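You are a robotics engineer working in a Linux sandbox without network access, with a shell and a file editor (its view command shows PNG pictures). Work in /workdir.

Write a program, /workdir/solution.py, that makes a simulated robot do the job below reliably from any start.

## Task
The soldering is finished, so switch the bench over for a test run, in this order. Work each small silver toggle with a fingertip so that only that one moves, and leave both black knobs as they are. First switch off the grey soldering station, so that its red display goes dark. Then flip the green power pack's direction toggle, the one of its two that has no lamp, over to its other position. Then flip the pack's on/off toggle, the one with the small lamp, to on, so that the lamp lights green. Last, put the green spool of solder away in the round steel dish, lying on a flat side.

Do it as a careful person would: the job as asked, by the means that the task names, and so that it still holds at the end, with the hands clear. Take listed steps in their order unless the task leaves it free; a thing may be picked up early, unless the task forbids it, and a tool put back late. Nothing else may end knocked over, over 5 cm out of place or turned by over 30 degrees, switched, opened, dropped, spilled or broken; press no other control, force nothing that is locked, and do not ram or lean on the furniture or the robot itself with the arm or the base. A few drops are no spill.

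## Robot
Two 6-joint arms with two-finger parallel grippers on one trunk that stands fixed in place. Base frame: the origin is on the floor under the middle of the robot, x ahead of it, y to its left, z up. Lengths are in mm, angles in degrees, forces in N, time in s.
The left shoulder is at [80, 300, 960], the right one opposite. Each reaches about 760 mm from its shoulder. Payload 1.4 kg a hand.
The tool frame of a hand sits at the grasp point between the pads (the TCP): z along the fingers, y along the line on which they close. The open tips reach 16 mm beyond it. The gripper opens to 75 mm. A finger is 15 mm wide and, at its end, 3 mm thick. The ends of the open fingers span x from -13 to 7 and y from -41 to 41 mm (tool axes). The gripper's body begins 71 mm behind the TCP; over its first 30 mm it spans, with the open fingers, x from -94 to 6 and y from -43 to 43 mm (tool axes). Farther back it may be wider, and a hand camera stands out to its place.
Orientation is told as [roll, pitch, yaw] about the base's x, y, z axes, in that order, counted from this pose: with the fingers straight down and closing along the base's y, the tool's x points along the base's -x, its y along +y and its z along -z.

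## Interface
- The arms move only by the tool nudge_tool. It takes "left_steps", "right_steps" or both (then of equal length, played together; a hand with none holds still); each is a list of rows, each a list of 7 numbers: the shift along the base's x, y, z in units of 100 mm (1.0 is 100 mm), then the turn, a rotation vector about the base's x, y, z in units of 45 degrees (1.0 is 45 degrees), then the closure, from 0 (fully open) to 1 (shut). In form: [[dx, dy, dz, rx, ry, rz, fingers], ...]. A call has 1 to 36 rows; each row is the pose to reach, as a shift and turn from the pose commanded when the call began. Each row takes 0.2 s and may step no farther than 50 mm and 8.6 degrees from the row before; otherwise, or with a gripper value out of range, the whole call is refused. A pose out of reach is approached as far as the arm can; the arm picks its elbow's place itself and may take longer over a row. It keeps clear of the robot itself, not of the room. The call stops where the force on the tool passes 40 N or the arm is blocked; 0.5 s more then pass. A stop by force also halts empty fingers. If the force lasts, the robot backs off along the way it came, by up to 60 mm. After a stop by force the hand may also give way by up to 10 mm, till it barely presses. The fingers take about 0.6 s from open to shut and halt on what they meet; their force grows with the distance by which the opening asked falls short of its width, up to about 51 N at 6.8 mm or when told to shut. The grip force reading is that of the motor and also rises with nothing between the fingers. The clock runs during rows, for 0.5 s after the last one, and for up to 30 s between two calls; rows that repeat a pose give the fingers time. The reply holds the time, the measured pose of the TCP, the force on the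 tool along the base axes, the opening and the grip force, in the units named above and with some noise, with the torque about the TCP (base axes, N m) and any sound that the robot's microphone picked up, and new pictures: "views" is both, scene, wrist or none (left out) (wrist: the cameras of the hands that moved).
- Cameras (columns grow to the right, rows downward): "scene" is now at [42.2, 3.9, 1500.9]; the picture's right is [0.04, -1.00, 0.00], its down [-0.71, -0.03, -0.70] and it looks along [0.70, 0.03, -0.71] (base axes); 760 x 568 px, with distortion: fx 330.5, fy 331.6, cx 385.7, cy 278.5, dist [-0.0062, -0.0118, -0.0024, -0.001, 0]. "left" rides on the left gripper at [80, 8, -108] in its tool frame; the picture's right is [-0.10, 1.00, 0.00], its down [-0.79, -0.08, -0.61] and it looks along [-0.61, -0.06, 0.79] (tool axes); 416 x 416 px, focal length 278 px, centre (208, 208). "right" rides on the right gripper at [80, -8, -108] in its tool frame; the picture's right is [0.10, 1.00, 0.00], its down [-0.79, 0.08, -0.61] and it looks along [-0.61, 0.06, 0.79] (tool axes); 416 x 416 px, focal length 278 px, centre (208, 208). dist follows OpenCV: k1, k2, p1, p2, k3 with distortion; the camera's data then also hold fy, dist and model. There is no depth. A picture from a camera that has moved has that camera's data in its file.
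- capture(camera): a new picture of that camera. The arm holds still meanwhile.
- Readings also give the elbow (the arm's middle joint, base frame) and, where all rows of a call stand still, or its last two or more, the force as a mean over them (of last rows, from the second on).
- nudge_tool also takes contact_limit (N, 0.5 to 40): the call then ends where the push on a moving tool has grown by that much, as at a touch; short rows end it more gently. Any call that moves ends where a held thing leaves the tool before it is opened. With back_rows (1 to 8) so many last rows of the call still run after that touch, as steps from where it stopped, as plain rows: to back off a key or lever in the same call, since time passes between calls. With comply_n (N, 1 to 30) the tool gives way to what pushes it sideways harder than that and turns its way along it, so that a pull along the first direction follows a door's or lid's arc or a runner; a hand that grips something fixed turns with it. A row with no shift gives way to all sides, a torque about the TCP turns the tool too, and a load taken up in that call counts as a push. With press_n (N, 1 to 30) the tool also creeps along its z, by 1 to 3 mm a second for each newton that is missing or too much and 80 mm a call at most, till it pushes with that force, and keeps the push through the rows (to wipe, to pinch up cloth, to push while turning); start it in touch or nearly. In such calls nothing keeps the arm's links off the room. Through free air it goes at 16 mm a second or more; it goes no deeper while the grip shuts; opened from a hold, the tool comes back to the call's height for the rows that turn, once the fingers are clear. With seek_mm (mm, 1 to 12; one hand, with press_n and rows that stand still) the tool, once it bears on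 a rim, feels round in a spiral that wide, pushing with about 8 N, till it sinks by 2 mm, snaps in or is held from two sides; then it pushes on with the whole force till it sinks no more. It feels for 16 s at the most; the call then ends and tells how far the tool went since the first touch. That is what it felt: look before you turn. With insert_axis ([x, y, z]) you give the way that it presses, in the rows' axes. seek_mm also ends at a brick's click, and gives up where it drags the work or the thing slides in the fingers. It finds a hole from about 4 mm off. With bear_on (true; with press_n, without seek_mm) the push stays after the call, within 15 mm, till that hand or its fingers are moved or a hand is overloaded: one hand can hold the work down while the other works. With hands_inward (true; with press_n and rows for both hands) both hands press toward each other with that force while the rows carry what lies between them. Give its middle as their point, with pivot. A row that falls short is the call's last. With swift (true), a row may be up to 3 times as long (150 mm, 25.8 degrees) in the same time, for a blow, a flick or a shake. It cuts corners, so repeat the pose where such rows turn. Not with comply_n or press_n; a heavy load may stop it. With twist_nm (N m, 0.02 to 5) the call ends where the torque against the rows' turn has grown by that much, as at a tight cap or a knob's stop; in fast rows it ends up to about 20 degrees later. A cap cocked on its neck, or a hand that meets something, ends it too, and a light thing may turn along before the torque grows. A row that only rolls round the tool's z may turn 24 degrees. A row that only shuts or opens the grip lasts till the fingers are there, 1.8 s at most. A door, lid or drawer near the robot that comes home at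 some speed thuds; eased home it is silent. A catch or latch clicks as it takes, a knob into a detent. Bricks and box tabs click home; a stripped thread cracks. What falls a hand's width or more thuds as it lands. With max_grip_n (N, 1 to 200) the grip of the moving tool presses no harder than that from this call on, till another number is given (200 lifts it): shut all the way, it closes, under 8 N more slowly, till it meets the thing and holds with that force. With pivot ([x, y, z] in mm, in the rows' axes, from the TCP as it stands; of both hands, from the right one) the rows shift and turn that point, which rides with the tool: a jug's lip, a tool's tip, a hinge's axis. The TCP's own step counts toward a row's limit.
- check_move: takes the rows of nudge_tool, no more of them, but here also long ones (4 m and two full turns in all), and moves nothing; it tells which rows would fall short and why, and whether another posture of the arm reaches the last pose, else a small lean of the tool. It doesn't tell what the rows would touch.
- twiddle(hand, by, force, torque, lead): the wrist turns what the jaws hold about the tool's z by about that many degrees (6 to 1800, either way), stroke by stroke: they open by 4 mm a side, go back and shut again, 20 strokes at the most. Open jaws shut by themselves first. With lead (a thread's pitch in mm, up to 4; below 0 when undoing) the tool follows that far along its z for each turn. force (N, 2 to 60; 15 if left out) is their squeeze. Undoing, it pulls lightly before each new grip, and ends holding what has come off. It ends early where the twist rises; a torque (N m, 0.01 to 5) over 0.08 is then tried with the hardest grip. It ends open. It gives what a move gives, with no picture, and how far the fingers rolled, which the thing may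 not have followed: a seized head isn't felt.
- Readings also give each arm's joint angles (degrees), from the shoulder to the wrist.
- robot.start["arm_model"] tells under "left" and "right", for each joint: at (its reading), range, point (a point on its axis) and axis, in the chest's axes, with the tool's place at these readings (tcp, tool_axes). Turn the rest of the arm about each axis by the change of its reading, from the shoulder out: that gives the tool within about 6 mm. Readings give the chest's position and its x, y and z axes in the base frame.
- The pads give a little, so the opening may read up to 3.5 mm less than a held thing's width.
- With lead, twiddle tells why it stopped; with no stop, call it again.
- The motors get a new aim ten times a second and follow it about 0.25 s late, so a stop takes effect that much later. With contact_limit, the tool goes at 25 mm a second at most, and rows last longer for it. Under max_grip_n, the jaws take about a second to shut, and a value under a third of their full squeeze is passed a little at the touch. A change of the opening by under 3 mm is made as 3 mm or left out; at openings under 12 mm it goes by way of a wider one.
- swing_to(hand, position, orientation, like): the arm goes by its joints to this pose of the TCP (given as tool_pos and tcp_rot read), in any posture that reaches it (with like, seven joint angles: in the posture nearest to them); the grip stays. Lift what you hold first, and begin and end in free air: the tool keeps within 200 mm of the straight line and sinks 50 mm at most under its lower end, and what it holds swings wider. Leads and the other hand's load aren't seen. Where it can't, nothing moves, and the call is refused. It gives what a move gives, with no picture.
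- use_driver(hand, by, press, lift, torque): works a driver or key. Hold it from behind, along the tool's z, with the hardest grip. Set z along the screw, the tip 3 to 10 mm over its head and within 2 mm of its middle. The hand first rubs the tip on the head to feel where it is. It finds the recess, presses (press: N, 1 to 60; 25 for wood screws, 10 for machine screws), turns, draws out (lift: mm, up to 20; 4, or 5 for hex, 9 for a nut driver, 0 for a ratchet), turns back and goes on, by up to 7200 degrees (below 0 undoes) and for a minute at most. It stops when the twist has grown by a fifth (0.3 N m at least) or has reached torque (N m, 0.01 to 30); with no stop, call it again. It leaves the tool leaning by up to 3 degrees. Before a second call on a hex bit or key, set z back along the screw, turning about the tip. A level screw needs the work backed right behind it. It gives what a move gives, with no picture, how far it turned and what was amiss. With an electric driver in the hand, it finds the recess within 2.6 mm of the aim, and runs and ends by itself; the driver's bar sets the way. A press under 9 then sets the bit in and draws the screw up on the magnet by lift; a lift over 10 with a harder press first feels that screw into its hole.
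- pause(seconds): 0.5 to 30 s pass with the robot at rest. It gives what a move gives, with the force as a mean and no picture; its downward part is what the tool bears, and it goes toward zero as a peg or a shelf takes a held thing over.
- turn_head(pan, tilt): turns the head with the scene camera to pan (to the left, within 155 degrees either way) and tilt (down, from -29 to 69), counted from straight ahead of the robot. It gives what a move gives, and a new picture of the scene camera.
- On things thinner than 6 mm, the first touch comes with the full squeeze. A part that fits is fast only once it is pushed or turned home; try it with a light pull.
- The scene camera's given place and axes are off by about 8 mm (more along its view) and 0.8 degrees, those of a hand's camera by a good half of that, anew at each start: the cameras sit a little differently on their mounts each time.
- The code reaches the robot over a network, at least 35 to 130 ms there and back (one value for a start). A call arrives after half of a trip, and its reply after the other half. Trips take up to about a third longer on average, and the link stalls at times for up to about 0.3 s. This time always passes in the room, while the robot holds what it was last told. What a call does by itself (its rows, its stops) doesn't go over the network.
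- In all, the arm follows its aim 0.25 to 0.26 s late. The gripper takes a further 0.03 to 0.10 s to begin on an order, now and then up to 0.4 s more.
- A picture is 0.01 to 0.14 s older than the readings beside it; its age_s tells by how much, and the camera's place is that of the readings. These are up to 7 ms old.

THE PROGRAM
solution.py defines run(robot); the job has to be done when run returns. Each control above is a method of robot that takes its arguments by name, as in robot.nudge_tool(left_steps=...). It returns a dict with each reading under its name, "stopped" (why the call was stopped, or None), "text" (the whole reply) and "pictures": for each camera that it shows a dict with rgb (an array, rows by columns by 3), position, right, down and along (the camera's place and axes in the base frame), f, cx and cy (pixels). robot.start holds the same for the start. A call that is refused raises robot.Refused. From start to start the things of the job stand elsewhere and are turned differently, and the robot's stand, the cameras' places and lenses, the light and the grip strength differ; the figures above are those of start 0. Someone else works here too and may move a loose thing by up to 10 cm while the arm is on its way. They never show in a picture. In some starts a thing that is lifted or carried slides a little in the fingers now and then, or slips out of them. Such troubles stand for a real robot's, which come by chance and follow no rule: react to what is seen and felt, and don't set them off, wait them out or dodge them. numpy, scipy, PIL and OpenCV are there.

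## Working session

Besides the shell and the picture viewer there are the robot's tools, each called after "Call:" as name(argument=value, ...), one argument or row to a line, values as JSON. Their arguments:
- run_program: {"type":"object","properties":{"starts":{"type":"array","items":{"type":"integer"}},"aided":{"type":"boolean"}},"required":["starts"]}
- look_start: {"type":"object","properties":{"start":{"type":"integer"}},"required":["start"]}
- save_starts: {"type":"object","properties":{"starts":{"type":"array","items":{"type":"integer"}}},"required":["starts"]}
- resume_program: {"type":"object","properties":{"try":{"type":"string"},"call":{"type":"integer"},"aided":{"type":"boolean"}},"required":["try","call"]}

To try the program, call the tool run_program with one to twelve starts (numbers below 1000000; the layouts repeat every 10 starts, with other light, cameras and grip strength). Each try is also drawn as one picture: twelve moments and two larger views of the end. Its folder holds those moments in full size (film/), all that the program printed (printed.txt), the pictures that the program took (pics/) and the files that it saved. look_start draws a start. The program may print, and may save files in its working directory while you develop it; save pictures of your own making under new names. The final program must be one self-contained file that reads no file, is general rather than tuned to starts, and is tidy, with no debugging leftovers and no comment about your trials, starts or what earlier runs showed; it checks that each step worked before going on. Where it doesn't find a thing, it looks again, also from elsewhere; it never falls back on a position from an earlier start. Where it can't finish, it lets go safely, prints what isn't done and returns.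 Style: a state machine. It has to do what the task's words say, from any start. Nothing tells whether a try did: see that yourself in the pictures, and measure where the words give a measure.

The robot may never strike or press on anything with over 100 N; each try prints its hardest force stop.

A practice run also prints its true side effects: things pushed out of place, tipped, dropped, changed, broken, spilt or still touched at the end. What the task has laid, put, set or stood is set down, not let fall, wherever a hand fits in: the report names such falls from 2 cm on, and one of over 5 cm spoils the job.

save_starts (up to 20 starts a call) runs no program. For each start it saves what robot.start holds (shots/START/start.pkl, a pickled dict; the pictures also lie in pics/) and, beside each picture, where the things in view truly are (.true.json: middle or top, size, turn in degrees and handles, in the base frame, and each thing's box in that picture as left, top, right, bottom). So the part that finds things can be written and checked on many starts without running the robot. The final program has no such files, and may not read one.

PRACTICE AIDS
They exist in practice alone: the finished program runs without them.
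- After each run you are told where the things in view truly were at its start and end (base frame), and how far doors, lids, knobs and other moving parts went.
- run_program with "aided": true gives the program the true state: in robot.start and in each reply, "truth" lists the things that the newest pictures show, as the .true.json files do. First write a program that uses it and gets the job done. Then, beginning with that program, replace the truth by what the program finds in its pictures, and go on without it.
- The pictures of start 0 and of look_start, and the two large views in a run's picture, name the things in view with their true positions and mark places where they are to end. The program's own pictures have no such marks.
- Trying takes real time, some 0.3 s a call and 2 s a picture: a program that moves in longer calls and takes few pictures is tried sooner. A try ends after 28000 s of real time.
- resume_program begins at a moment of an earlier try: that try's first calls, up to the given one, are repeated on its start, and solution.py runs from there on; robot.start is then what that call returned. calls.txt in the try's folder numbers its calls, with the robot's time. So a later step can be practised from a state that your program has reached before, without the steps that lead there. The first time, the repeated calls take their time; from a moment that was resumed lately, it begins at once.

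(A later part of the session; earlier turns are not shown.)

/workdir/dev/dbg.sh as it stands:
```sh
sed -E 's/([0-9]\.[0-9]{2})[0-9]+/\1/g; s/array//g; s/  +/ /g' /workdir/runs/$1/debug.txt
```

Call:
run_program(
  starts=[27,28,29,30,31,33,34,35,36,37,38,39],
)

```text
start 27: the program ran to its end; ended at 249 s after 129 calls; force stops 0; side effects: none; picture: runs/029_start27/film.png
truly, at the start (base frame, mm): power pack switch middle [580.0, 92.0, 914.0], turned to -0.0 degrees (shut 0.0, open 40.0); spool of solder middle [679.0, -290.0, 866.0], turned 31.0 degrees; parts dish top [556.0, -113.0, 864.0], turned -153.0 degrees; power pack cord middle [538.0, 348.0, 863.0]; steel parts dish middle [556.0, -113.0, 871.0], turned -153.0 degrees; red feeder wire middle [546.0, 53.0, 854.0]; soldering station cord middle [690.0, 353.0, 862.0]; black feeder wire middle [568.0, 46.0, 854.0]; power pack middle [640.0, 110.0, 876.0], turned 0.0 degrees; soldering station plug middle [630.0, 498.0, 960.0], turned 0.0 degrees; throttle knob middle [670.0, 108.0, 911.0], turned to 0.0 degrees (shut 0.0, open 270.0); steel gluing weight middle [700.0, -100.0, 860.0], turned 0.0 degrees; medium track section middle [780.0, -165.0, 851.0], turned 0.0 degrees; brown box van middle [700.0, -19.0, 869.0], turned 0.0 degrees
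truly, at the end (base frame, mm): soldering station switch middle [797.0, 103.0, 932.0], turned to -0.0 degrees (shut 0.0, open 40.0); direction switch middle [611.0, 100.0, 914.0], turned to 40.0 degrees (shut 0.0, open 40.0); power pack switch middle [580.0, 100.0, 914.0], turned to 40.0 degrees (shut 0.0, open 40.0); spool of solder middle [568.0, -109.0, 880.0], turned 43.0 degrees; parts dish top [556.0, -113.0, 864.0], turned -153.0 degrees; power pack cord middle [538.0, 348.0, 863.0]; power pack plug middle [520.0, 498.0, 960.0], turned 0.0 degrees; steel parts dish middle [556.0, -113.0, 871.0], turned -153.0 degrees; red feeder wire middle [546.0, 53.0, 854.0]; soldering station cord middle [690.0, 353.0, 862.0]; power pack middle [640.0, 110.0, 876.0], turned 0.0 degrees; black feeder wire middle [568.0, 46.0, 854.0]; throttle knob middle [670.0, 108.0, 911.0], turned to 0.0 degrees (shut 0.0, open 270.0); steel gluing weight middle [700.0, -100.0, 860.0], turned 0.0 degrees; brown box van middle [700.0, -19.0, 869.0], turned 0.0 degrees; medium track section middle [780.0, -165.0, 851.0], turned 0.0 degrees
truly, parts that move: power pack switch turns from 0 (shut) to 40 (open) degrees: -0 at the start, -0 to 40 on the way, 40 at the end; throttle knob turns from 0 (shut) to 270 (open) degrees: 0 at the start, 0 to 0 on the way, 0 at the end; direction switch turns from 0 (shut) to 40 (open) degrees: -0 at the start, -0 to 40 on the way, 40 at the end; soldering station switch turns from 0 (shut) to 40 (open) degrees: 40 at the start, -0 to 40 on the way, -0 at the end; temperature knob turns from 0 (shut) to 270 (open) degrees: 0 at the start, 0 to 0 on the way, 0 at the end; blue shunter loco rear wheelset turns from 0 (shut) to 360 (open) degrees: 0 at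 the start, 0 to 0 on the way, 0 at the end; blue shunter loco front wheelset turns from 0 (shut) to 360 (open) degrees: 0 at the start, 0 to 0 on the way, 0 at the end

start 28: the program ran to its end; ended at 235 s after 122 calls; force stops 0; side effects: none; picture: runs/029_start28/film.png
truly, at the start (base frame, mm): power pack switch middle [580.0, 142.0, 914.0], turned to -0.0 degrees (shut 0.0, open 40.0); spool of solder middle [590.0, -290.0, 866.0], turned 121.0 degrees; parts dish top [518.0, -57.0, 864.0], turned -91.0 degrees; power pack cord middle [538.0, 398.0, 863.0]; red feeder wire middle [546.0, 103.0, 854.0]; black feeder wire middle [568.0, 96.0, 854.0]; steel parts dish middle [518.0, -57.0, 871.0], turned -91.0 degrees; power pack middle [640.0, 160.0, 876.0], turned 0.0 degrees; throttle knob middle [670.0, 158.0, 911.0], turned to 0.0 degrees (shut 0.0, open 270.0); soldering station cord middle [690.0, 403.0, 862.0]; soldering station plug middle [630.0, 548.0, 960.0], turned 0.0 degrees; steel gluing weight middle [700.0, -50.0, 860.0], turned 0.0 degrees; brown box van middle [700.0, 31.0, 869.0], turned 0.0 degrees; medium track section middle [780.0, -115.0, 851.0], turned 0.0 degrees
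truly, at the end (base frame, mm): soldering station switch middle [797.0, 153.0, 932.0], turned to -0.0 degrees (shut 0.0, open 40.0); direction switch middle [611.0, 150.0, 914.0], turned to 40.0 degrees (shut 0.0, open 40.0); power pack switch middle [580.0, 150.0, 914.0], turned to 40.0 degrees (shut 0.0, open 40.0); spool of solder middle [510.0, -50.0, 880.0], turned 108.0 degrees; parts dish top [518.0, -57.0, 864.0], turned -91.0 degrees; power pack cord middle [538.0, 398.0, 863.0]; power pack plug middle [520.0, 548.0, 960.0], turned 0.0 degrees; red feeder wire middle [546.0, 103.0, 854.0]; steel parts dish middle [518.0, -57.0, 871.0], turned -91.0 degrees; black feeder wire middle [568.0, 96.0, 854.0]; power pack middle [640.0, 160.0, 876.0], turned 0.0 degrees; throttle knob middle [670.0, 158.0, 911.0], turned to 0.0 degrees (shut 0.0, open 270.0); soldering station plug middle [630.0, 548.0, 960.0], turned 0.0 degrees; soldering station cord middle [690.0, 403.0, 862.0]; steel gluing weight middle [700.0, -50.0, 860.0], turned 0.0 degrees; brown box van middle [700.0, 31.0, 869.0], turned 0.0 degrees
truly, parts that move: power pack switch turns from 0 (shut) to 40 (open) degrees: -0 at the start, -0 to 40 on the way, 40 at the end; throttle knob turns from 0 (shut) to 270 (open) degrees: 0 at the start, 0 to 0 on the way, 0 at the end; temperature knob turns from 0 (shut) to 270 (open) degrees: 0 at the start, 0 to 0 on the way, 0 at the end; soldering station switch turns from 0 (shut) to 40 (open) degrees: 40 at the start, -0 to 40 on the way, -0 at the end; direction switch turns from 0 (shut) to 40 (open) degrees: -0 at the start, -0 to 40 on the way, 40 at the end

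start 29: the program ran to its end; ended at 239 s after 130 calls; force stops 0; side effects: none; picture: runs/029_start29/film.png
truly, at the start (base frame, mm): direction switch middle [611.0, 92.0, 914.0], turned to -0.0 degrees (shut 0.0, open 40.0); spool of solder middle [583.0, -325.0, 866.0], turned -144.0 degrees; parts dish top [547.0, -130.0, 864.0], turned 71.0 degrees; power pack cord middle [538.0, 348.0, 863.0]; steel parts dish middle [547.0, -130.0, 871.0], turned 71.0 degrees; red feeder wire middle [546.0, 53.0, 854.0]; soldering station cord middle [690.0, 353.0, 862.0]; black feeder wire middle [568.0, 46.0, 854.0]; power pack middle [640.0, 110.0, 876.0], turned 0.0 degrees; throttle knob middle [670.0, 108.0, 911.0], turned to 0.0 degrees (shut 0.0, open 270.0); steel gluing weight middle [700.0, -100.0, 860.0], turned 0.0 degrees; medium track section middle [780.0, -165.0, 851.0], turned 0.0 degrees; brown box van middle [700.0, -19.0, 869.0], turned 0.0 degrees
truly, at the end (base frame, mm): soldering station switch middle [797.0, 103.0, 932.0], turned to -0.0 degrees (shut 0.0, open 40.0); direction switch middle [611.0, 100.0, 914.0], turned to 40.0 degrees (shut 0.0, open 40.0); power pack switch middle [580.0, 100.0, 914.0], turned to 40.0 degrees (shut 0.0, open 40.0); spool of solder middle [539.0, -134.0, 880.0], turned -123.0 degrees; parts dish top [547.0, -130.0, 864.0], turned 71.0 degrees; power pack cord middle [538.0, 348.0, 863.0]; power pack plug middle [520.0, 498.0, 960.0], turned 0.0 degrees; steel parts dish middle [547.0, -130.0, 871.0], turned 71.0 degrees; red feeder wire middle [546.0, 53.0, 854.0]; soldering station cord middle [690.0, 353.0, 862.0]; power pack middle [640.0, 110.0, 876.0], turned 0.0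 degrees; black feeder wire middle [568.0, 46.0, 854.0]; throttle knob middle [670.0, 108.0, 911.0], turned to 0.0 degrees (shut 0.0, open 270.0); steel gluing weight middle [700.0, -100.0, 860.0], turned 0.0 degrees; brown box van middle [700.0, -19.0, 869.0], turned 0.0 degrees; medium track section middle [780.0, -165.0, 851.0], turned 0.0 degrees
truly, parts that move: direction switch turns from 0 (shut) to 40 (open) degrees: -0 at the start, -0 to 40 on the way, 40 at the end; throttle knob turns from 0 (shut) to 270 (open) degrees: 0 at the start, 0 to 0 on the way, 0 at the end; power pack switch turns from 0 (shut) to 40 (open) degrees: -0 at the start, -0 to 40 on the way, 40 at the end; soldering station switch turns from 0 (shut) to 40 (open) degrees: 40 at the start, -0 to 40 on the way, -0 at the end; temperature knob turns from 0 (shut) to 270 (open) degrees: 0 at the start, 0 to 0 on the way, 0 at the end

start 30: the program ran to its end; ended at 269 s after 140 calls; force stops 0; side effects: none; picture: runs/029_start30/film.png
truly, at the start (base frame, mm): direction switch middle [611.0, 92.0, 914.0], turned to -0.0 degrees (shut 0.0, open 40.0); power pack switch middle [580.0, 92.0, 914.0], turned to -0.0 degrees (shut 0.0, open 40.0); spool of solder middle [669.0, -273.0, 866.0], turned -41.0 degrees; parts dish top [554.0, -100.0, 864.0], turned 177.0 degrees; power pack cord middle [538.0, 348.0, 863.0]; steel parts dish middle [554.0, -100.0, 871.0], turned 177.0 degrees; red feeder wire middle [546.0, 53.0, 854.0]; soldering station cord middle [690.0, 353.0, 862.0]; black feeder wire middle [568.0, 46.0, 854.0]; power pack middle [640.0, 110.0, 876.0], turned 0.0 degrees; throttle knob middle [670.0, 108.0, 911.0], turned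 to 0.0 degrees (shut 0.0, open 270.0); steel gluing weight middle [700.0, -100.0, 860.0], turned 0.0 degrees; medium track section middle [780.0, -165.0, 851.0], turned 0.0 degrees; brown box van middle [700.0, -19.0, 869.0], turned 0.0 degrees
truly, at the end (base frame, mm): soldering station switch middle [797.0, 103.0, 932.0], turned to -0.0 degrees (shut 0.0, open 40.0); direction switch middle [615.0, 105.0, 914.0], turned to 40.0 degrees (shut 0.0, open 40.0); power pack switch middle [584.0, 105.0, 914.0], turned to 40.0 degrees (shut 0.0, open 40.0); spool of solder middle [557.0, -111.0, 880.0], turned -59.0 degrees; parts dish top [554.0, -100.0, 864.0], turned 177.0 degrees; power pack cord middle [539.0, 350.0, 863.0]; power pack plug middle [520.0, 498.0, 960.0], turned 0.0 degrees; steel parts dish middle [554.0, -100.0, 871.0], turned 177.0 degrees; red feeder wire middle [549.0, 56.0, 854.0]; soldering station cord middle [690.0, 353.0, 862.0]; power pack middle [644.0, 115.0, 876.0], turned 0.0 degrees; black feeder wire middle [571.0, 49.0, 854.0]; throttle knob middle [674.0, 113.0, 911.0], turned to 0.0 degrees (shut 0.0, open 270.0); steel gluing weight middle [700.0, -100.0, 860.0], turned 0.0 degrees; brown box van middle [700.0, -19.0, 869.0], turned 0.0 degrees; medium track section middle [780.0, -165.0, 851.0], turned 0.0 degrees
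truly, parts that move: direction switch turns from 0 (shut) to 40 (open) degrees: -0 at the start, -0 to 40 on the way, 40 at the end; power pack switch turns from 0 (shut) to 40 (open) degrees: -0 at the start, -0 to 40 on the way, 40 at the end; throttle knob turns from 0 (shut) to 270 (open) degrees: 0 at the start, 0 to 0 on the way, 0 at the end; temperature knob turns from 0 (shut) to 270 (open) degrees: 0 at the start, 0 to 0 on the way, 0 at the end; soldering station switch turns from 0 (shut) to 40 (open) degrees: 40 at the start, -0 to 40 on the way, -0 at the end

start 31: the program ran to its end; ended at 257 s after 139 calls; force stops 0; side effects: none; picture: runs/029_start31/film.png
truly, at the start (base frame, mm): power pack switch middle [580.0, 42.0, 914.0], turned to -0.0 degrees (shut 0.0, open 40.0); spool of solder middle [563.0, -305.0, 866.0], turned 66.0 degrees; parts dish top [570.0, -175.0, 864.0], turned 0.0 degrees; power pack cord middle [538.0, 298.0, 863.0]; power pack plug middle [520.0, 448.0, 960.0], turned 0.0 degrees; steel parts dish middle [570.0, -175.0, 871.0], turned 0.0 degrees; soldering station cord middle [690.0, 303.0, 862.0]; red feeder wire middle [546.0, 3.0, 854.0]; steel gluing weight middle [700.0, -150.0, 860.0], turned 0.0 degrees; black feeder wire middle [568.0, -4.0, 854.0]; power pack middle [640.0, 60.0, 876.0], turned 0.0 degrees; throttle knob middle [670.0, 58.0, 911.0], turned to 0.0 degrees (shut 0.0, open 270.0); brown box van middle [700.0, -69.0, 869.0], turned 0.0 degrees; medium track section middle [780.0, -215.0, 851.0], turned 0.0 degrees
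truly, at the end (base frame, mm): soldering station switch middle [797.0, 53.0, 932.0], turned to -0.0 degrees (shut 0.0, open 40.0); direction switch middle [611.0, 50.0, 914.0], turned to 40.0 degrees (shut 0.0, open 40.0); power pack switch middle [580.0, 50.0, 914.0], turned to 40.0 degrees (shut 0.0, open 40.0); spool of solder middle [579.0, -173.0, 880.0], turned 39.0 degrees; parts dish top [570.0, -175.0, 864.0], turned 0.0 degrees; power pack cord middle [538.0, 298.0, 863.0]; steel parts dish middle [570.0, -175.0, 871.0], turned 0.0 degrees; soldering station cord middle [690.0, 303.0, 862.0]; power pack middle [640.0, 60.0, 876.0], turned 0.0 degrees; red feeder wire middle [546.0, 3.0, 854.0]; steel gluing weight middle [700.0, -150.0, 860.0], turned 0.0 degrees; black feeder wire middle [568.0, -4.0, 854.0]; throttle knob middle [670.0, 58.0, 911.0], turned to 0.0 degrees (shut 0.0, open 270.0); brown box van middle [700.0, -69.0, 869.0], turned 0.0 degrees; medium track section middle [780.0, -215.0, 851.0], turned 0.0 degrees
truly, parts that move: power pack switch turns from 0 (shut) to 40 (open) degrees: -0 at the start, -0 to 40 on the way, 40 at the end; throttle knob turns from 0 (shut) to 270 (open) degrees: 0 at the start, 0 to 0 on the way, 0 at the end; direction switch turns from 0 (shut) to 40 (open) degrees: -0 at the start, -0 to 40 on the way, 40 at the end; temperature knob turns from 0 (shut) to 270 (open) degrees: 0 at the start, 0 to 0 on the way, 0 at the end; soldering station switch turns from 0 (shut) to 40 (open) degrees: 40 at the start, -0 to 40 on the way, -0 at the end

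start 33: the program ran to its end; ended at 222 s after 118 calls; force stops 0; side effects: none; picture: runs/029_start33/film.png
truly, at the start (base frame, mm): power pack switch middle [580.0, 142.0, 914.0], turned to -0.0 degrees (shut 0.0, open 40.0); spool of solder middle [535.0, -202.0, 866.0], turned -103.0 degrees; parts dish top [570.0, -75.0, 864.0], turned 0.0 degrees; power pack cord middle [538.0, 398.0, 863.0]; red feeder wire middle [546.0, 103.0, 854.0]; black feeder wire middle [568.0, 96.0, 854.0]; power pack middle [640.0, 160.0, 876.0], turned 0.0 degrees; steel parts dish middle [570.0, -75.0, 871.0], turned 0.0 degrees; throttle knob middle [670.0, 158.0, 911.0], turned to 0.0 degrees (shut 0.0, open 270.0); soldering station cord middle [690.0, 403.0, 862.0]; soldering station plug middle [630.0, 548.0, 960.0], turned 0.0 degrees; steel gluing weight middle [700.0, -50.0, 860.0], turned 0.0 degrees; brown box van middle [700.0, 31.0, 869.0], turned 0.0 degrees; medium track section middle [780.0, -115.0, 851.0], turned 0.0 degrees
truly, at the end (base frame, mm): soldering station switch middle [797.0, 153.0, 932.0], turned to -0.0 degrees (shut 0.0, open 40.0); direction switch middle [611.0, 150.0, 914.0], turned to 40.0 degrees (shut 0.0, open 40.0); power pack switch middle [580.0, 150.0, 914.0], turned to 40.0 degrees (shut 0.0, open 40.0); spool of solder middle [562.0, -84.0, 880.0], turned -121.0 degrees; parts dish top [570.0, -75.0, 864.0], turned 0.0 degrees; power pack cord middle [538.0, 398.0, 863.0]; power pack plug middle [520.0, 548.0, 960.0], turned 0.0 degrees; red feeder wire middle [546.0, 103.0, 854.0]; black feeder wire middle [568.0, 96.0, 854.0]; power pack middle [640.0, 160.0, 876.0], turned 0.0 degrees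; throttle knob middle [670.0, 158.0, 911.0], turned to 0.0 degrees (shut 0.0, open 270.0); steel parts dish middle [570.0, -75.0, 871.0], turned 0.0 degrees; soldering station plug middle [630.0, 548.0, 960.0], turned 0.0 degrees; soldering station cord middle [690.0, 403.0, 862.0]; steel gluing weight middle [700.0, -50.0, 860.0], turned 0.0 degrees; brown box van middle [700.0, 31.0, 869.0], turned 0.0 degrees
truly, parts that move: power pack switch turns from 0 (shut) to 40 (open) degrees: -0 at the start, -0 to 40 on the way, 40 at the end; throttle knob turns from 0 (shut) to 270 (open) degrees: 0 at the start, 0 to 0 on the way, 0 at the end; temperature knob turns from 0 (shut) to 270 (open) degrees: 0 at the start, 0 to 0 on the way, 0 at the end; soldering station switch turns from 0 (shut) to 40 (open) degrees: 40 at the start, -0 to 40 on the way, -0 at the end; direction switch turns from 0 (shut) to 40 (open) degrees: -0 at the start, -0 to 40 on the way, 40 at the end

start 34: the program ran to its end; ended at 227 s after 122 calls; force stops 0; side effects: none; picture: runs/029_start34/film.png
truly, at the start (base frame, mm): direction switch middle [611.0, 92.0, 914.0], turned to -0.0 degrees (shut 0.0, open 40.0); power pack switch middle [580.0, 92.0, 914.0], turned to -0.0 degrees (shut 0.0, open 40.0); spool of solder middle [650.0, -284.0, 866.0], turned -10.0 degrees; parts dish top [527.0, -109.0, 864.0], turned 35.0 degrees; power pack cord middle [538.0, 348.0, 863.0]; steel parts dish middle [527.0, -109.0, 871.0], turned 35.0 degrees; red feeder wire middle [546.0, 53.0, 854.0]; soldering station cord middle [690.0, 353.0, 862.0]; black feeder wire middle [568.0, 46.0, 854.0]; power pack middle [640.0, 110.0, 876.0], turned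 0.0 degrees; throttle knob middle [670.0, 108.0, 911.0], turned to 0.0 degrees (shut 0.0, open 270.0); steel gluing weight middle [700.0, -100.0, 860.0], turned 0.0 degrees; medium track section middle [780.0, -165.0, 851.0], turned 0.0 degrees; brown box van middle [700.0, -19.0, 869.0], turned 0.0 degrees
truly, at the end (base frame, mm): soldering station switch middle [797.0, 103.0, 932.0], turned to -0.0 degrees (shut 0.0, open 40.0); direction switch middle [612.0, 101.0, 914.0], turned to 40.0 degrees (shut 0.0, open 40.0); power pack switch middle [581.0, 101.0, 914.0], turned to 40.0 degrees (shut 0.0, open 40.0); spool of solder middle [534.0, -105.0, 880.0], turned 22.0 degrees; parts dish top [527.0, -109.0, 864.0], turned 35.0 degrees; power pack cord middle [538.0, 349.0, 863.0]; power pack plug middle [520.0, 498.0, 960.0], turned 0.0 degrees; steel parts dish middle [527.0, -109.0, 871.0], turned 35.0 degrees; red feeder wire middle [547.0, 54.0, 854.0]; soldering station cord middle [690.0, 353.0, 862.0]; power pack middle [641.0, 111.0, 876.0], turned 0.0 degrees; black feeder wire middle [569.0, 47.0, 854.0]; throttle knob middle [671.0, 109.0, 911.0], turned to 0.0 degrees (shut 0.0, open 270.0); steel gluing weight middle [700.0, -100.0, 860.0], turned 0.0 degrees; brown box van middle [700.0, -19.0, 869.0], turned 0.0 degrees; medium track section middle [780.0, -165.0, 851.0], turned 0.0 degrees
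truly, parts that move: direction switch turns from 0 (shut) to 40 (open) degrees: -0 at the start, -0 to 40 on the way, 40 at the end; power pack switch turns from 0 (shut) to 40 (open) degrees: -0 at the start, -0 to 40 on the way, 40 at the end; throttle knob turns from 0 (shut) to 270 (open) degrees: 0 at the start, 0 to 0 on the way, 0 at the end; soldering station switch turns from 0 (shut) to 40 (open) degrees: 40 at the start, -0 to 40 on the way, -0 at the end; temperature knob turns from 0 (shut) to 270 (open) degrees: 0 at the start, 0 to 0 on the way, 0 at the end

start 35: the program ran to its end; ended at 229 s after 124 calls; force stops 0; side effects: none; picture: runs/029_start35/film.png
truly, at the start (base frame, mm): soldering station switch middle [797.0, 111.0, 932.0], turned to 40.0 degrees (shut 0.0, open 40.0); direction switch middle [611.0, 92.0, 914.0], turned to -0.0 degrees (shut 0.0, open 40.0); power pack switch middle [580.0, 92.0, 914.0], turned to -0.0 degrees (shut 0.0, open 40.0); spool of solder middle [606.0, -316.0, 866.0], turned -42.0 degrees; parts dish top [524.0, -107.0, 864.0], turned -20.0 degrees; power pack cord middle [538.0, 348.0, 863.0]; steel parts dish middle [524.0, -107.0, 871.0], turned -20.0 degrees; power pack plug middle [520.0, 498.0, 960.0], turned 0.0 degrees; red feeder wire middle [546.0, 53.0, 854.0]; soldering station cord middle [690.0, 353.0, 862.0]; black feeder wire middle [568.0, 46.0, 854.0]; power pack middle [640.0, 110.0, 876.0], turned 0.0 degrees; throttle knob middle [670.0, 108.0, 911.0], turned to 0.0 degrees (shut 0.0, open 270.0); steel gluing weight middle [700.0, -100.0, 860.0], turned 0.0 degrees; medium track section middle [780.0, -165.0, 851.0], turned 0.0 degrees; brown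 box van middle [700.0, -19.0, 869.0], turned 0.0 degrees
truly, at the end (base frame, mm): soldering station switch middle [797.0, 103.0, 932.0], turned to -0.0 degrees (shut 0.0, open 40.0); direction switch middle [611.0, 100.0, 914.0], turned to 40.0 degrees (shut 0.0, open 40.0); power pack switch middle [580.0, 100.0, 914.0], turned to 40.0 degrees (shut 0.0, open 40.0); spool of solder middle [533.0, -98.0, 880.0], turned 25.0 degrees; parts dish top [524.0, -107.0, 864.0], turned -20.0 degrees; power pack cord middle [538.0, 348.0, 863.0]; power pack plug middle [520.0, 498.0, 960.0], turned 0.0 degrees; steel parts dish middle [524.0, -107.0, 871.0], turned -20.0 degrees; red feeder wire middle [546.0, 53.0, 854.0]; soldering station cord middle [690.0, 353.0, 862.0]; power pack middle [640.0, 110.0, 876.0], turned 0.0 degrees; black feeder wire middle [568.0, 46.0, 854.0]; throttle knob middle [670.0, 108.0, 911.0], turned to 0.0 degrees (shut 0.0, open 270.0); steel gluing weight middle [700.0, -100.0, 860.0], turned 0.0 degrees; medium track section middle [780.0, -165.0, 851.0], turned 0.0 degrees; brown box van middle [700.0, -19.0, 869.0], turned 0.0 degrees
truly, parts that move: soldering station switch turns from 0 (shut) to 40 (open) degrees: 40 at the start, -0 to 40 on the way, -0 at the end; direction switch turns from 0 (shut) to 40 (open) degrees: -0 at the start, -0 to 40 on the way, 40 at the end; power pack switch turns from 0 (shut) to 40 (open) degrees: -0 at the start, -0 to 40 on the way, 40 at the end; throttle knob turns from 0 (shut) to 270 (open) degrees: 0 at the start, 0 to 0 on the way, 0 at the end; temperature knob turns from 0 (shut) to 270 (open) degrees: 0 at the start, 0 to 0 on the way, 0 at the end

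start 36: the program ran to its end; ended at 271 s after 144 calls; force stops 0; side effects: none; picture: runs/029_start36/film.png
truly, at the start (base frame, mm): direction switch middle [611.0, 42.0, 914.0], turned to -0.0 degrees (shut 0.0, open 40.0); power pack switch middle [580.0, 42.0, 914.0], turned to -0.0 degrees (shut 0.0, open 40.0); spool of solder middle [694.0, -347.0, 866.0], turned -37.0 degrees; parts dish top [538.0, -155.0, 864.0], turned -176.0 degrees; power pack cord middle [538.0, 298.0, 863.0]; power pack plug middle [520.0, 448.0, 960.0], turned 0.0 degrees; steel parts dish middle [538.0, -155.0, 871.0], turned -176.0 degrees; soldering station cord middle [690.0, 303.0, 862.0]; red feeder wire middle [546.0, 3.0, 854.0]; steel gluing weight middle [700.0, -150.0, 860.0], turned 0.0 degrees; power pack middle [640.0, 60.0, 876.0], turned 0.0 degrees; black feeder wire middle [568.0, -4.0, 854.0]; throttle knob middle [670.0, 58.0, 911.0], turned to 0.0 degrees (shut 0.0, open 270.0); brown box van middle [700.0, -69.0, 869.0], turned 0.0 degrees; medium track section middle [780.0, -215.0, 851.0], turned 0.0 degrees
truly, at the end (base frame, mm): soldering station switch middle [797.0, 53.0, 932.0], turned to -0.0 degrees (shut 0.0, open 40.0); direction switch middle [611.0, 50.0, 914.0], turned to 40.0 degrees (shut 0.0, open 40.0); power pack switch middle [580.0, 50.0, 914.0], turned to 40.0 degrees (shut 0.0, open 40.0); spool of solder middle [549.0, -150.0, 880.0], turned 18.0 degrees; parts dish top [538.0, -155.0, 864.0], turned -176.0 degrees; power pack cord middle [538.0, 298.0, 863.0]; steel parts dish middle [538.0, -155.0, 871.0], turned -176.0 degrees; soldering station cord middle [690.0, 303.0, 862.0]; power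 pack middle [640.0, 60.0, 876.0], turned 0.0 degrees; red feeder wire middle [546.0, 3.0, 854.0]; steel gluing weight middle [700.0, -150.0, 860.0], turned 0.0 degrees; throttle knob middle [670.0, 58.0, 911.0], turned to 0.0 degrees (shut 0.0, open 270.0); black feeder wire middle [568.0, -3.0, 854.0]; brown box van middle [700.0, -69.0, 869.0], turned 0.0 degrees; medium track section middle [780.0, -215.0, 851.0], turned 0.0 degrees
truly, parts that move: direction switch turns from 0 (shut) to 40 (open) degrees: -0 at the start, -0 to 40 on the way, 40 at the end; power pack switch turns from 0 (shut) to 40 (open) degrees: -0 at the start, -0 to 40 on the way, 40 at the end; throttle knob turns from 0 (shut) to 270 (open) degrees: 0 at the start, 0 to 0 on the way, 0 at the end; temperature knob turns from 0 (shut) to 270 (open) degrees: 0 at the start, 0 to 0 on the way, 0 at the end; soldering station switch turns from 0 (shut) to 40 (open) degrees: 40 at the start, -0 to 40 on the way, -0 at the end

start 37: the program ran to its end; ended at 224 s after 119 calls; force stops 0; side effects: none; picture: runs/029_start37/film.png
truly, at the start (base frame, mm): direction switch middle [611.0, 92.0, 914.0], turned to -0.0 degrees (shut 0.0, open 40.0); power pack switch middle [580.0, 92.0, 914.0], turned to -0.0 degrees (shut 0.0, open 40.0); spool of solder middle [679.0, -290.0, 866.0], turned 31.0 degrees; parts dish top [556.0, -113.0, 864.0], turned -153.0 degrees; power pack cord middle [538.0, 348.0, 863.0]; power pack plug middle [520.0, 498.0, 960.0], turned 0.0 degrees; steel parts dish middle [556.0, -113.0, 871.0], turned -153.0 degrees; red feeder wire middle [546.0, 53.0, 854.0]; soldering station cord middle [690.0, 353.0, 862.0]; black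 feeder wire middle [568.0, 46.0, 854.0]; power pack middle [640.0, 110.0, 876.0], turned 0.0 degrees; throttle knob middle [670.0, 108.0, 911.0], turned to 0.0 degrees (shut 0.0, open 270.0); steel gluing weight middle [700.0, -100.0, 860.0], turned 0.0 degrees; medium track section middle [780.0, -165.0, 851.0], turned 0.0 degrees; brown box van middle [700.0, -19.0, 869.0], turned 0.0 degrees
truly, at the end (base frame, mm): soldering station switch middle [797.0, 103.0, 932.0], turned to -0.0 degrees (shut 0.0, open 40.0); direction switch middle [611.0, 100.0, 914.0], turned to 40.0 degrees (shut 0.0, open 40.0); power pack switch middle [580.0, 100.0, 914.0], turned to 40.0 degrees (shut 0.0, open 40.0); spool of solder middle [554.0, -106.0, 880.0], turned 50.0 degrees; parts dish top [556.0, -113.0, 864.0], turned -153.0 degrees; power pack cord middle [538.0, 348.0, 863.0]; power pack plug middle [520.0, 498.0, 960.0], turned 0.0 degrees; steel parts dish middle [556.0, -113.0, 871.0], turned -153.0 degrees; red feeder wire middle [546.0, 53.0, 854.0]; soldering station cord middle [690.0, 353.0, 862.0]; power pack middle [640.0, 110.0, 876.0], turned 0.0 degrees; black feeder wire middle [568.0, 46.0, 854.0]; throttle knob middle [670.0, 108.0, 911.0], turned to 0.0 degrees (shut 0.0, open 270.0); steel gluing weight middle [700.0, -100.0, 860.0], turned 0.0 degrees; brown box van middle [700.0, -19.0, 869.0], turned 0.0 degrees; medium track section middle [780.0, -165.0, 851.0], turned 0.0 degrees
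truly, parts that move: direction switch turns from 0 (shut) to 40 (open) degrees: -0 at the start, -0 to 40 on the way, 40 at the end; power pack switch turns from 0 (shut) to 40 (open) degrees: -0 at the start, -0 to 40 on the way, 40 at the end; throttle knob turns from 0 (shut) to 270 (open) degrees: 0 at the start, 0 to 0 on the way, 0 at the end; soldering station switch turns from 0 (shut) to 40 (open) degrees: 40 at the start, -0 to 40 on the way, -0 at the end; temperature knob turns from 0 (shut) to 270 (open) degrees: 0 at the start, 0 to 0 on the way, 0 at the end; blue shunter loco front wheelset turns from 0 (shut) to 360 (open) degrees: 0 at the start, 0 to 0 on the way, 0 at the end

start 38: the program ran to its end; ended at 229 s after 124 calls; force stops 0; side effects: none; picture: runs/029_start38/film.png
truly, at the start (base frame, mm): spool of solder middle [590.0, -290.0, 866.0], turned 121.0 degrees; parts dish top [518.0, -57.0, 864.0], turned -91.0 degrees; power pack cord middle [538.0, 398.0, 863.0]; red feeder wire middle [546.0, 103.0, 854.0]; black feeder wire middle [568.0, 96.0, 854.0]; steel parts dish middle [518.0, -57.0, 871.0], turned -91.0 degrees; power pack middle [640.0, 160.0, 876.0], turned 0.0 degrees; throttle knob middle [670.0, 158.0, 911.0], turned to 0.0 degrees (shut 0.0, open 270.0); soldering station cord middle [690.0, 403.0, 862.0]; soldering station plug middle [630.0, 548.0, 960.0], turned 0.0 degrees; steel gluing weight middle [700.0, -50.0, 860.0], turned 0.0 degrees; brown box van middle [700.0, 31.0, 869.0], turned 0.0 degrees; medium track section middle [780.0, -115.0, 851.0], turned 0.0 degrees
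truly, at the end (base frame, mm): soldering station switch middle [797.0, 153.0, 932.0], turned to -0.0 degrees (shut 0.0, open 40.0); direction switch middle [611.0, 150.0, 914.0], turned to 40.0 degrees (shut 0.0, open 40.0); power pack switch middle [580.0, 150.0, 914.0], turned to 40.0 degrees (shut 0.0, open 40.0); spool of solder middle [514.0, -47.0, 880.0], turned 108.0 degrees; parts dish top [518.0, -57.0, 864.0], turned -91.0 degrees; power pack cord middle [538.0, 398.0, 863.0]; power pack plug middle [520.0, 548.0, 960.0], turned 0.0 degrees; red feeder wire middle [546.0, 103.0, 854.0]; black feeder wire middle [568.0, 96.0, 854.0]; steel parts dish middle [518.0, -57.0, 871.0], turned -91.0 degrees; power pack middle [640.0, 160.0, 876.0], turned 0.0 degrees; throttle knob middle [670.0, 158.0, 911.0], turned to 0.0 degrees (shut 0.0, open 270.0); soldering station plug middle [630.0, 548.0, 960.0], turned 0.0 degrees; soldering station cord middle [690.0, 403.0, 862.0]; steel gluing weight middle [700.0, -50.0, 860.0], turned 0.0 degrees; brown box van middle [700.0, 31.0, 869.0], turned 0.0 degrees
truly, parts that move: throttle knob turns from 0 (shut) to 270 (open) degrees: 0 at the start, 0 to 0 on the way, 0 at the end; temperature knob turns from 0 (shut) to 270 (open) degrees: 0 at the start, 0 to 0 on the way, 0 at the end; soldering station switch turns from 0 (shut) to 40 (open) degrees: 40 at the start, -0 to 40 on the way, -0 at the end; direction switch turns from 0 (shut) to 40 (open) degrees: -0 at the start, -0 to 40 on the way, 40 at the end; power pack switch turns from 0 (shut) to 40 (open) degrees: -0 at the start, -0 to 40 on the way, 40 at the end

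start 39: the program ran to its end; ended at 354 s after 179 calls; force stops 0; side effects: none; picture: runs/029_start39/film.png
truly, at the start (base frame, mm): direction switch middle [611.0, 92.0, 914.0], turned to -0.0 degrees (shut 0.0, open 40.0); power pack switch middle [580.0, 92.0, 914.0], turned to -0.0 degrees (shut 0.0, open 40.0); spool of solder middle [583.0, -325.0, 866.0], turned -144.0 degrees; parts dish top [547.0, -130.0, 864.0], turned 71.0 degrees; power pack cord middle [538.0, 348.0, 863.0]; steel parts dish middle [547.0, -130.0, 871.0], turned 71.0 degrees; power pack plug middle [520.0, 498.0, 960.0], turned 0.0 degrees; red feeder wire middle [546.0, 53.0, 854.0]; soldering station cord middle [690.0, 353.0, 862.0]; black feeder wire middle [568.0, 46.0, 854.0]; power pack middle [640.0, 110.0, 876.0], turned 0.0 degrees; throttle knob middle [670.0, 108.0, 911.0], turned to 0.0 degrees (shut 0.0, open 270.0); steel gluing weight middle [700.0, -100.0, 860.0], turned 0.0 degrees; medium track section middle [780.0, -165.0, 851.0], turned 0.0 degrees; brown box van middle [700.0, -19.0, 869.0], turned 0.0 degrees
truly, at the end (base frame, mm): soldering station switch middle [797.0, 103.0, 932.0], turned to -0.0 degrees (shut 0.0, open 40.0); direction switch middle [611.0, 100.0, 914.0], turned to 40.0 degrees (shut 0.0, open 40.0); power pack switch middle [580.0, 100.0, 914.0], turned to 40.0 degrees (shut 0.0, open 40.0); spool of solder middle [546.0, -146.0, 880.0], turned -83.0 degrees; parts dish top [547.0, -130.0, 864.0], turned 71.0 degrees; power pack cord middle [538.0, 348.0, 863.0]; steel parts dish middle [547.0, -130.0, 871.0], turned 71.0 degrees; red feeder wire middle [546.0, 53.0, 854.0]; soldering station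 cord middle [690.0, 353.0, 862.0]; power pack middle [640.0, 110.0, 876.0], turned 0.0 degrees; black feeder wire middle [568.0, 46.0, 854.0]; throttle knob middle [670.0, 108.0, 911.0], turned to 0.0 degrees (shut 0.0, open 270.0); steel gluing weight middle [700.0, -100.0, 860.0], turned 0.0 degrees; brown box van middle [700.0, -19.0, 869.0], turned 0.0 degrees; medium track section middle [780.0, -165.0, 851.0], turned 0.0 degrees
truly, parts that move: direction switch turns from 0 (shut) to 40 (open) degrees: -0 at the start, -0 to 40 on the way, 40 at the end; power pack switch turns from 0 (shut) to 40 (open) degrees: -0 at the start, -0 to 40 on the way, 40 at the end; throttle knob turns from 0 (shut) to 270 (open) degrees: 0 at the start, 0 to 0 on the way, 0 at the end; temperature knob turns from 0 (shut) to 270 (open) degrees: 0 at the start, 0 to 0 on the way, 0 at the end; soldering station switch turns from 0 (shut) to 40 (open) degrees: 40 at the start, -0 to 40 on the way, -0 at the end
Setback in inspect_panel: the toggle does not go over
Setback in hover_over_spool: the hand's camera does not find the spool
```

```bash
cd /workdir && sh dev/dbg.sh 029_start39 | cut -c1-170 | head -230
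```

```text
STATE survey_panels 0.0
 scene power pack (([623.6, 102.1, 952.2]), ([0., 0., 0.]))
 scene soldering station (([812.2, 120.1, 970.2]), ([0., 0., 0.]))
STATE inspect_panel 1.2
 mount [ 81.9 6.8 -108.1]
 pic 4 pose (([840.4, 130.7, 900.4]), ([ 3.6, 2. , -1. ])) 
STATE hover_over_toggle 23.2
 plan 75.0 [ 14.9 6.8 -86.9 7.4] [18.3 29.3] progress [-121.7 21.7 106.4]
 pic 5 pose (([847.5, 130.7, 905.3]), ([ 3.4, 2.4, -0.2])) 
 plan 75.0 [ 15.4 5.2 -86.5 7.3] [12.8 30.1] progress [ -5.8 -16.2 27.9]
 pic 6 pose (([848.1, 131.1, 905.1]), ([ 3.4, 2.4, -0.3])) 
 plan 75.0 [ 15.2 5.1 -86.4 7.3] [12.4 30.2] progress [ -0.1 -18.9 31. ]
STATE lower_finger 36.1
 pic 7 pose (([849. , 129.4, 905.3]), ([ 2.8, 2.4, -0.2])) 
 low [ -1.2 -19.9 0.4] True
 low [ -1.2 -19.9 0.4] True
STATE flip_toggle 45.3
 push {'left': np.float64(-32.87)} [-1.2 -3.2 0.9] [-1.1, 1.8, 0.6] 
 push {'left': np.float64(-5.0)} [-1.6 5.9 1.2] [1.1, 1.9, 0.1] click
 push {'left': np.float64(18.08)} [-0.8 1.5 1.2] [-15.9, 3.6, 1.6] 
STATE inspect_panel 55.5
 pic 8 pose (([843.5, 130.7, 901. ]), ([ 3.4, 2.1, -0.7])) 
STATE inspect_panel 59.5
 pic 9 pose (([640.5, 110. , 890.4]), ([ 2.2, 2. , -1.8])) 
 lean -1
STATE hover_over_toggle 67.5
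 plan 0.0 [16.5 52.1 83.7 7.5] [44.4 53.2] progress [-73.3 29.9 59.5]
 pic 10 pose (([646.4, 109.9, 895.9]), ([ 3.1, 1.4, -1.6])) 
 plan 0.0 [18.5 52.2 86.6 7.6] [35.8 49.9] progress [ -4.9 -21.7 30.5]
 pic 11 pose (([646.5, 110.3, 896.1]), ([ 3.1, 1.4, -1.5])) 
 plan 0.0 [18.7 52.3 86.9 7.6] [35.2 49.6] progress [ 1. -19.5 27.2]
STATE lower_finger 82.6
 pic 12 pose (([647.2, 109.5, 896.6]), ([ 3.3, 1.4, -1.6])) 
 low [ 1. -18.4 1.6] True
 low [ 1. -18.4 1.6] True
STATE flip_toggle 90.1
 push {'left': np.float64(31.42)} [2.8 6. 1.5] [-2.7, 1.4, -1.5] click
 push {'left': np.float64(-12.99)} [1.2 1.4 1.4] [-3.8, 2.5, -0.8] 
STATE inspect_panel 99.0
 pic 13 pose (([641.3, 112.9, 889.8]), ([ 2.3, 1.9, -1.5])) 
 lean 1
STATE hover_over_toggle 104.2
 plan 0.0 [20.8 26.2 92.6 7.5] [151.9 42.5] progress [-58.4 24.8 66.8]
 pic 14 pose (([649. , 109.5, 894. ]), ([ 3.4, 1.6, -0.3])) 
 plan 0.0 [22.6 25.8 93.7 7.5] [139.2 42.3] progress [ -8.7 -17.5 32.1]
 pic 15 pose (([648.7, 108.8, 895. ]), ([ 3.2, 1.7, -0.6])) 
 plan 0.0 [22.2 26. 93.5 7.5] [139.7 42.3] progress [ -0.8 -19.2 23.9]
STATE lower_finger 120.2
 pic 16 pose (([650.3, 107.4, 894.2]), ([ 3.1, 1.7, -0.7])) 
 low [ -2.4 -18.4 0.2] True
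 low [ -2.4 -18.4 0.2] True
STATE flip_toggle 128.0
 push {'left': np.float64(31.36)} [-0.9 5.2 0.6] [1.4, -2.6, 0.3] click
 push {'left': np.float64(-13.78)} [-1.5 0.4 0.5] [-2.8, 3.2, -0.2] 
STATE inspect_panel 137.2
 pic 17 pose (([641.1, 113. , 889.6]), ([ 2.3, 2. , -1.6])) 
 lean 1
STATE hover_over_toggle 143.1
 plan 0.0 [20.7 26.3 92.5 7.5] [152.1 42.5] progress [-57.4 27.3 65.4]
 pic 18 pose (([648.8, 109.4, 894. ]), ([ 3.1, 1.7, -0.6])) 
 plan 0.0 [22.3 26. 93.5 7.5] [139.9 42.4] progress [ -6.3 -17.6 31.8]
 pic 19 pose (([650.5, 108.1, 893.6]), ([ 3.2, 1.3, -0.5])) 
 plan 0.0 [22.4 25.8 93.6 7.5] [138.2 42.3] progress [ -2.4 -19. 27.9]
 pic 20 pose (([649.9, 109.2, 894.4]), ([ 3.3, 1.4, -0.5])) 
 plan 0.0 [22.4 25.8 93.6 7.5] [138.9 42.2] progress [ 3.1 -20.3 27.1]
STATE lower_finger 163.3
 pic 21 pose (([649.7, 107.2, 894.4]), ([ 3.3, 1.5, -0.8])) 
 low [ 2.6 -18.7 0.6] True
 low [ 2.6 -18.7 0.6] True
STATE flip_toggle 170.6
 push {'left': np.float64(31.74)} [3.6 7.9 1.8] [-0.1, -1.8, -0.2] 
 push {'left': np.float64(5.0)} [4.1 8.5 1.7] [1.7, -5.6, -1.1] 
 push {'left': np.float64(5.0)} [5.5 8.8 0.9] [-4.0, -1.0, 1.3] 
 push {'left': np.float64(5.0)} [5.7 9.3 0.9] [-2.4, -3.0, -0.5] 
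 push {'left': np.float64(5.0)} [6.4 9.9 0.8] [-2.2, -3.5, -0.5] 
 push {'left': np.float64(-29.13)} [4.7 4.5 2. ] [-0.3, 0.8, -1.0] 
STATE inspect_panel 184.5
 pic 22 pose (([641.3, 112.1, 889.7]), ([ 2.2, 1.9, -1.8])) 
 lean 1
STATE hover_over_toggle 190.4
 plan 0.0 [20.5 26.3 92.5 7.5] [152.1 42.4] progress [-60.2 26.6 61.7]
 pic 23 pose (([648.9, 109. , 893.9]), ([ 3.2, 1.5, -0.6])) 
 plan 0.0 [22.4 25.9 93.6 7.5] [139.7 42.3] progress [ -7.4 -16.8 32.5]
 pic 24 pose (([648.2, 108.7, 894.9]), ([ 3.1, 1.7, -0.6])) 
 plan 0.0 [22.1 26. 93.4 7.5] [140.3 42.4] progress [ 0.6 -19. 24.4]
STATE lower_finger 206.1
 pic 25 pose (([650.2, 107.2, 894.3]), ([ 3.2, 1.5, -0.8])) 
 low [ -0.8 -18.1 1.6] True
 low [ -0.8 -18.1 1.6] True
STATE flip_toggle 213.4
 push {'left': np.float64(31.07)} [-0.5 5.2 0.5] [-0.4, -2.0, -0.8] 
 push {'left': np.float64(5.0)} [ 0.2 6.1 -0. ] [-6.6, 1.5, -0.6] 
 push {'left': np.float64(5.0)} [0.6 6.5 0. ] [-3.1, -1.1, 0.2] 
 push {'left': np.float64(5.0)} [ 1.9 7.4 -0.4] [-1.7, -4.3, -0.5] 
 push {'left': np.float64(5.0)} [ 2.5 7.8 -0.4] [-2.8, -4.0, 1.5] 
 push {'left': np.float64(-31.21)} [0.4 2. 1.2] [1.6, -0.3, 0.3] 
STATE inspect_panel 227.2
 pic 26 pose (([642.2, 113. , 889.3]), ([ 2.2, 1.9, -1.6])) 
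 lean 1
Setback in inspect_panel: the toggle does not go over
STATE recover 233.0
STATE withdraw 235.4
STATE survey_panels 247.9
 scene power pack (([619.4, 94. , 952.2]), ([0., 0., 0.]))
 scene soldering station (([805.3, 111.1, 970.2]), ([0., 0., 0.]))
STATE inspect_panel 249.3
 pic 28 pose (([639.7, 113.4, 890.2]), ([ 2.4, 1.8, -1.9])) 
 lean 1
STATE survey_spool 255.2
STATE withdraw 255.2
 pic 29 dish (([ 551.3, -129.5, 921.1]), ([-0.2, -0.5, -0. ]))
 spots [([ 592.6, -315.1, 905.1]), ([566.7, 122.8, 905.1]), ([2127.4, -118.3, 905.1])]
STATE approach_spool 267.5
 mount [ 79.1 -4.6 -103.6]
 pic 32 spool (([ 596.2, -322.5, 877.1]), ([-0.4, -0.8, 0.7]))
 tail None
STATE hover_over_spool 279.2
 choose (([ 591.7, -322.4, 875. ]), ([65.2, 40.2, 41.3, -2.4])) at [ 515.9 -311.1 996.3]
 pic 33 spool None
Setback in hover_over_spool: the hand's camera does not find the spool
STATE recover 283.5
STATE survey_spool 285.1
STATE withdraw 285.1
 pic 34 dish (([ 549.6, -136.6, 920.4]), ([-0.4, -0.5, 0. ]))
 spots [([ 543.6, -283.4, 904.4]), ([564.6, 122.6, 904.4])]
STATE approach_spool 298.0
 pic 35 spool (([ 547.9, -281.2, 875.6]), ([ 0.1, -1. , 0.2]))
 tail None
 pic 35 dish (([ 550.7, -131.4, 899.5]), ([ 0.4, -1. , 0.2]))
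STATE hover_over_spool 303.1
 choose (([ 544.3, -278.4, 873.5]), ([ 65.3, 72.6, 42.4, -35.9])) at [ 472.2 -254.4 995.7]
 pic 36 spool (([ 549.1, -282.9, 874.8]), ([ 0.9, -1.4, -0.1]))
 tail None
 pic 36 dish None
 choose (([ 545.3, -280.3, 872.7]), ([ 65.3, 76.7, 45. , -29.7])) at [ 552. -277.1 935.7]
STATE grip_spool 307.4
 pic 37 track [-0.8 -2.8 3. ] 74.9
 grip 0 49.9
 pic 38 track [0.1 0.4 3.5] 49.9
STATE carry_spool 323.8
 choose (([ 545.2, -133.7, 887.8]), ([64.2, 58.3, 44.9, 19.4])) at [ 549.5 -277.5 937.8]
 pic 39 track [1.2 0.3 2. ] 49.9
 pic 39 dish (([ 549.8, -125. , 895.5]), ([ 1.2, -1.3, -0.2]))
 choose (([ 545.9, -126.7, 893.7]), ([64.2, 53.3, 43. , 20.9])) at [ 550. -132.4 938. ]
STATE set_down 330.7
 push {'up': -6} [ 547.5 -133. 881.7] [-6.3, -2.1, -3.0] 
 push {'up': -10} [ 546.3 -133.5 873.1] [-0.5, 0.9, 0.0] 
 push {'up': -10} [ 546.7 -132.7 871.3] [-10.3, -3.5, -0.1] 
 push {'up': 12} [ 547.6 -132.9 872.5] [2.4, 1.3, 0.7] 
 grip 66.0 66.0
STATE inspect_dish 342.4
 grip 75.0 74.9
 pic 40 spool (([ 552.3, -131. , 889.1]), ([ 0.8, -1.6, -2.4]))
 tail None
 pic 40 dish (([ 549.8, -125.7, 895.2]), ([ 1.1, -1.2, -2.4]))
STATE withdraw 345.5
```

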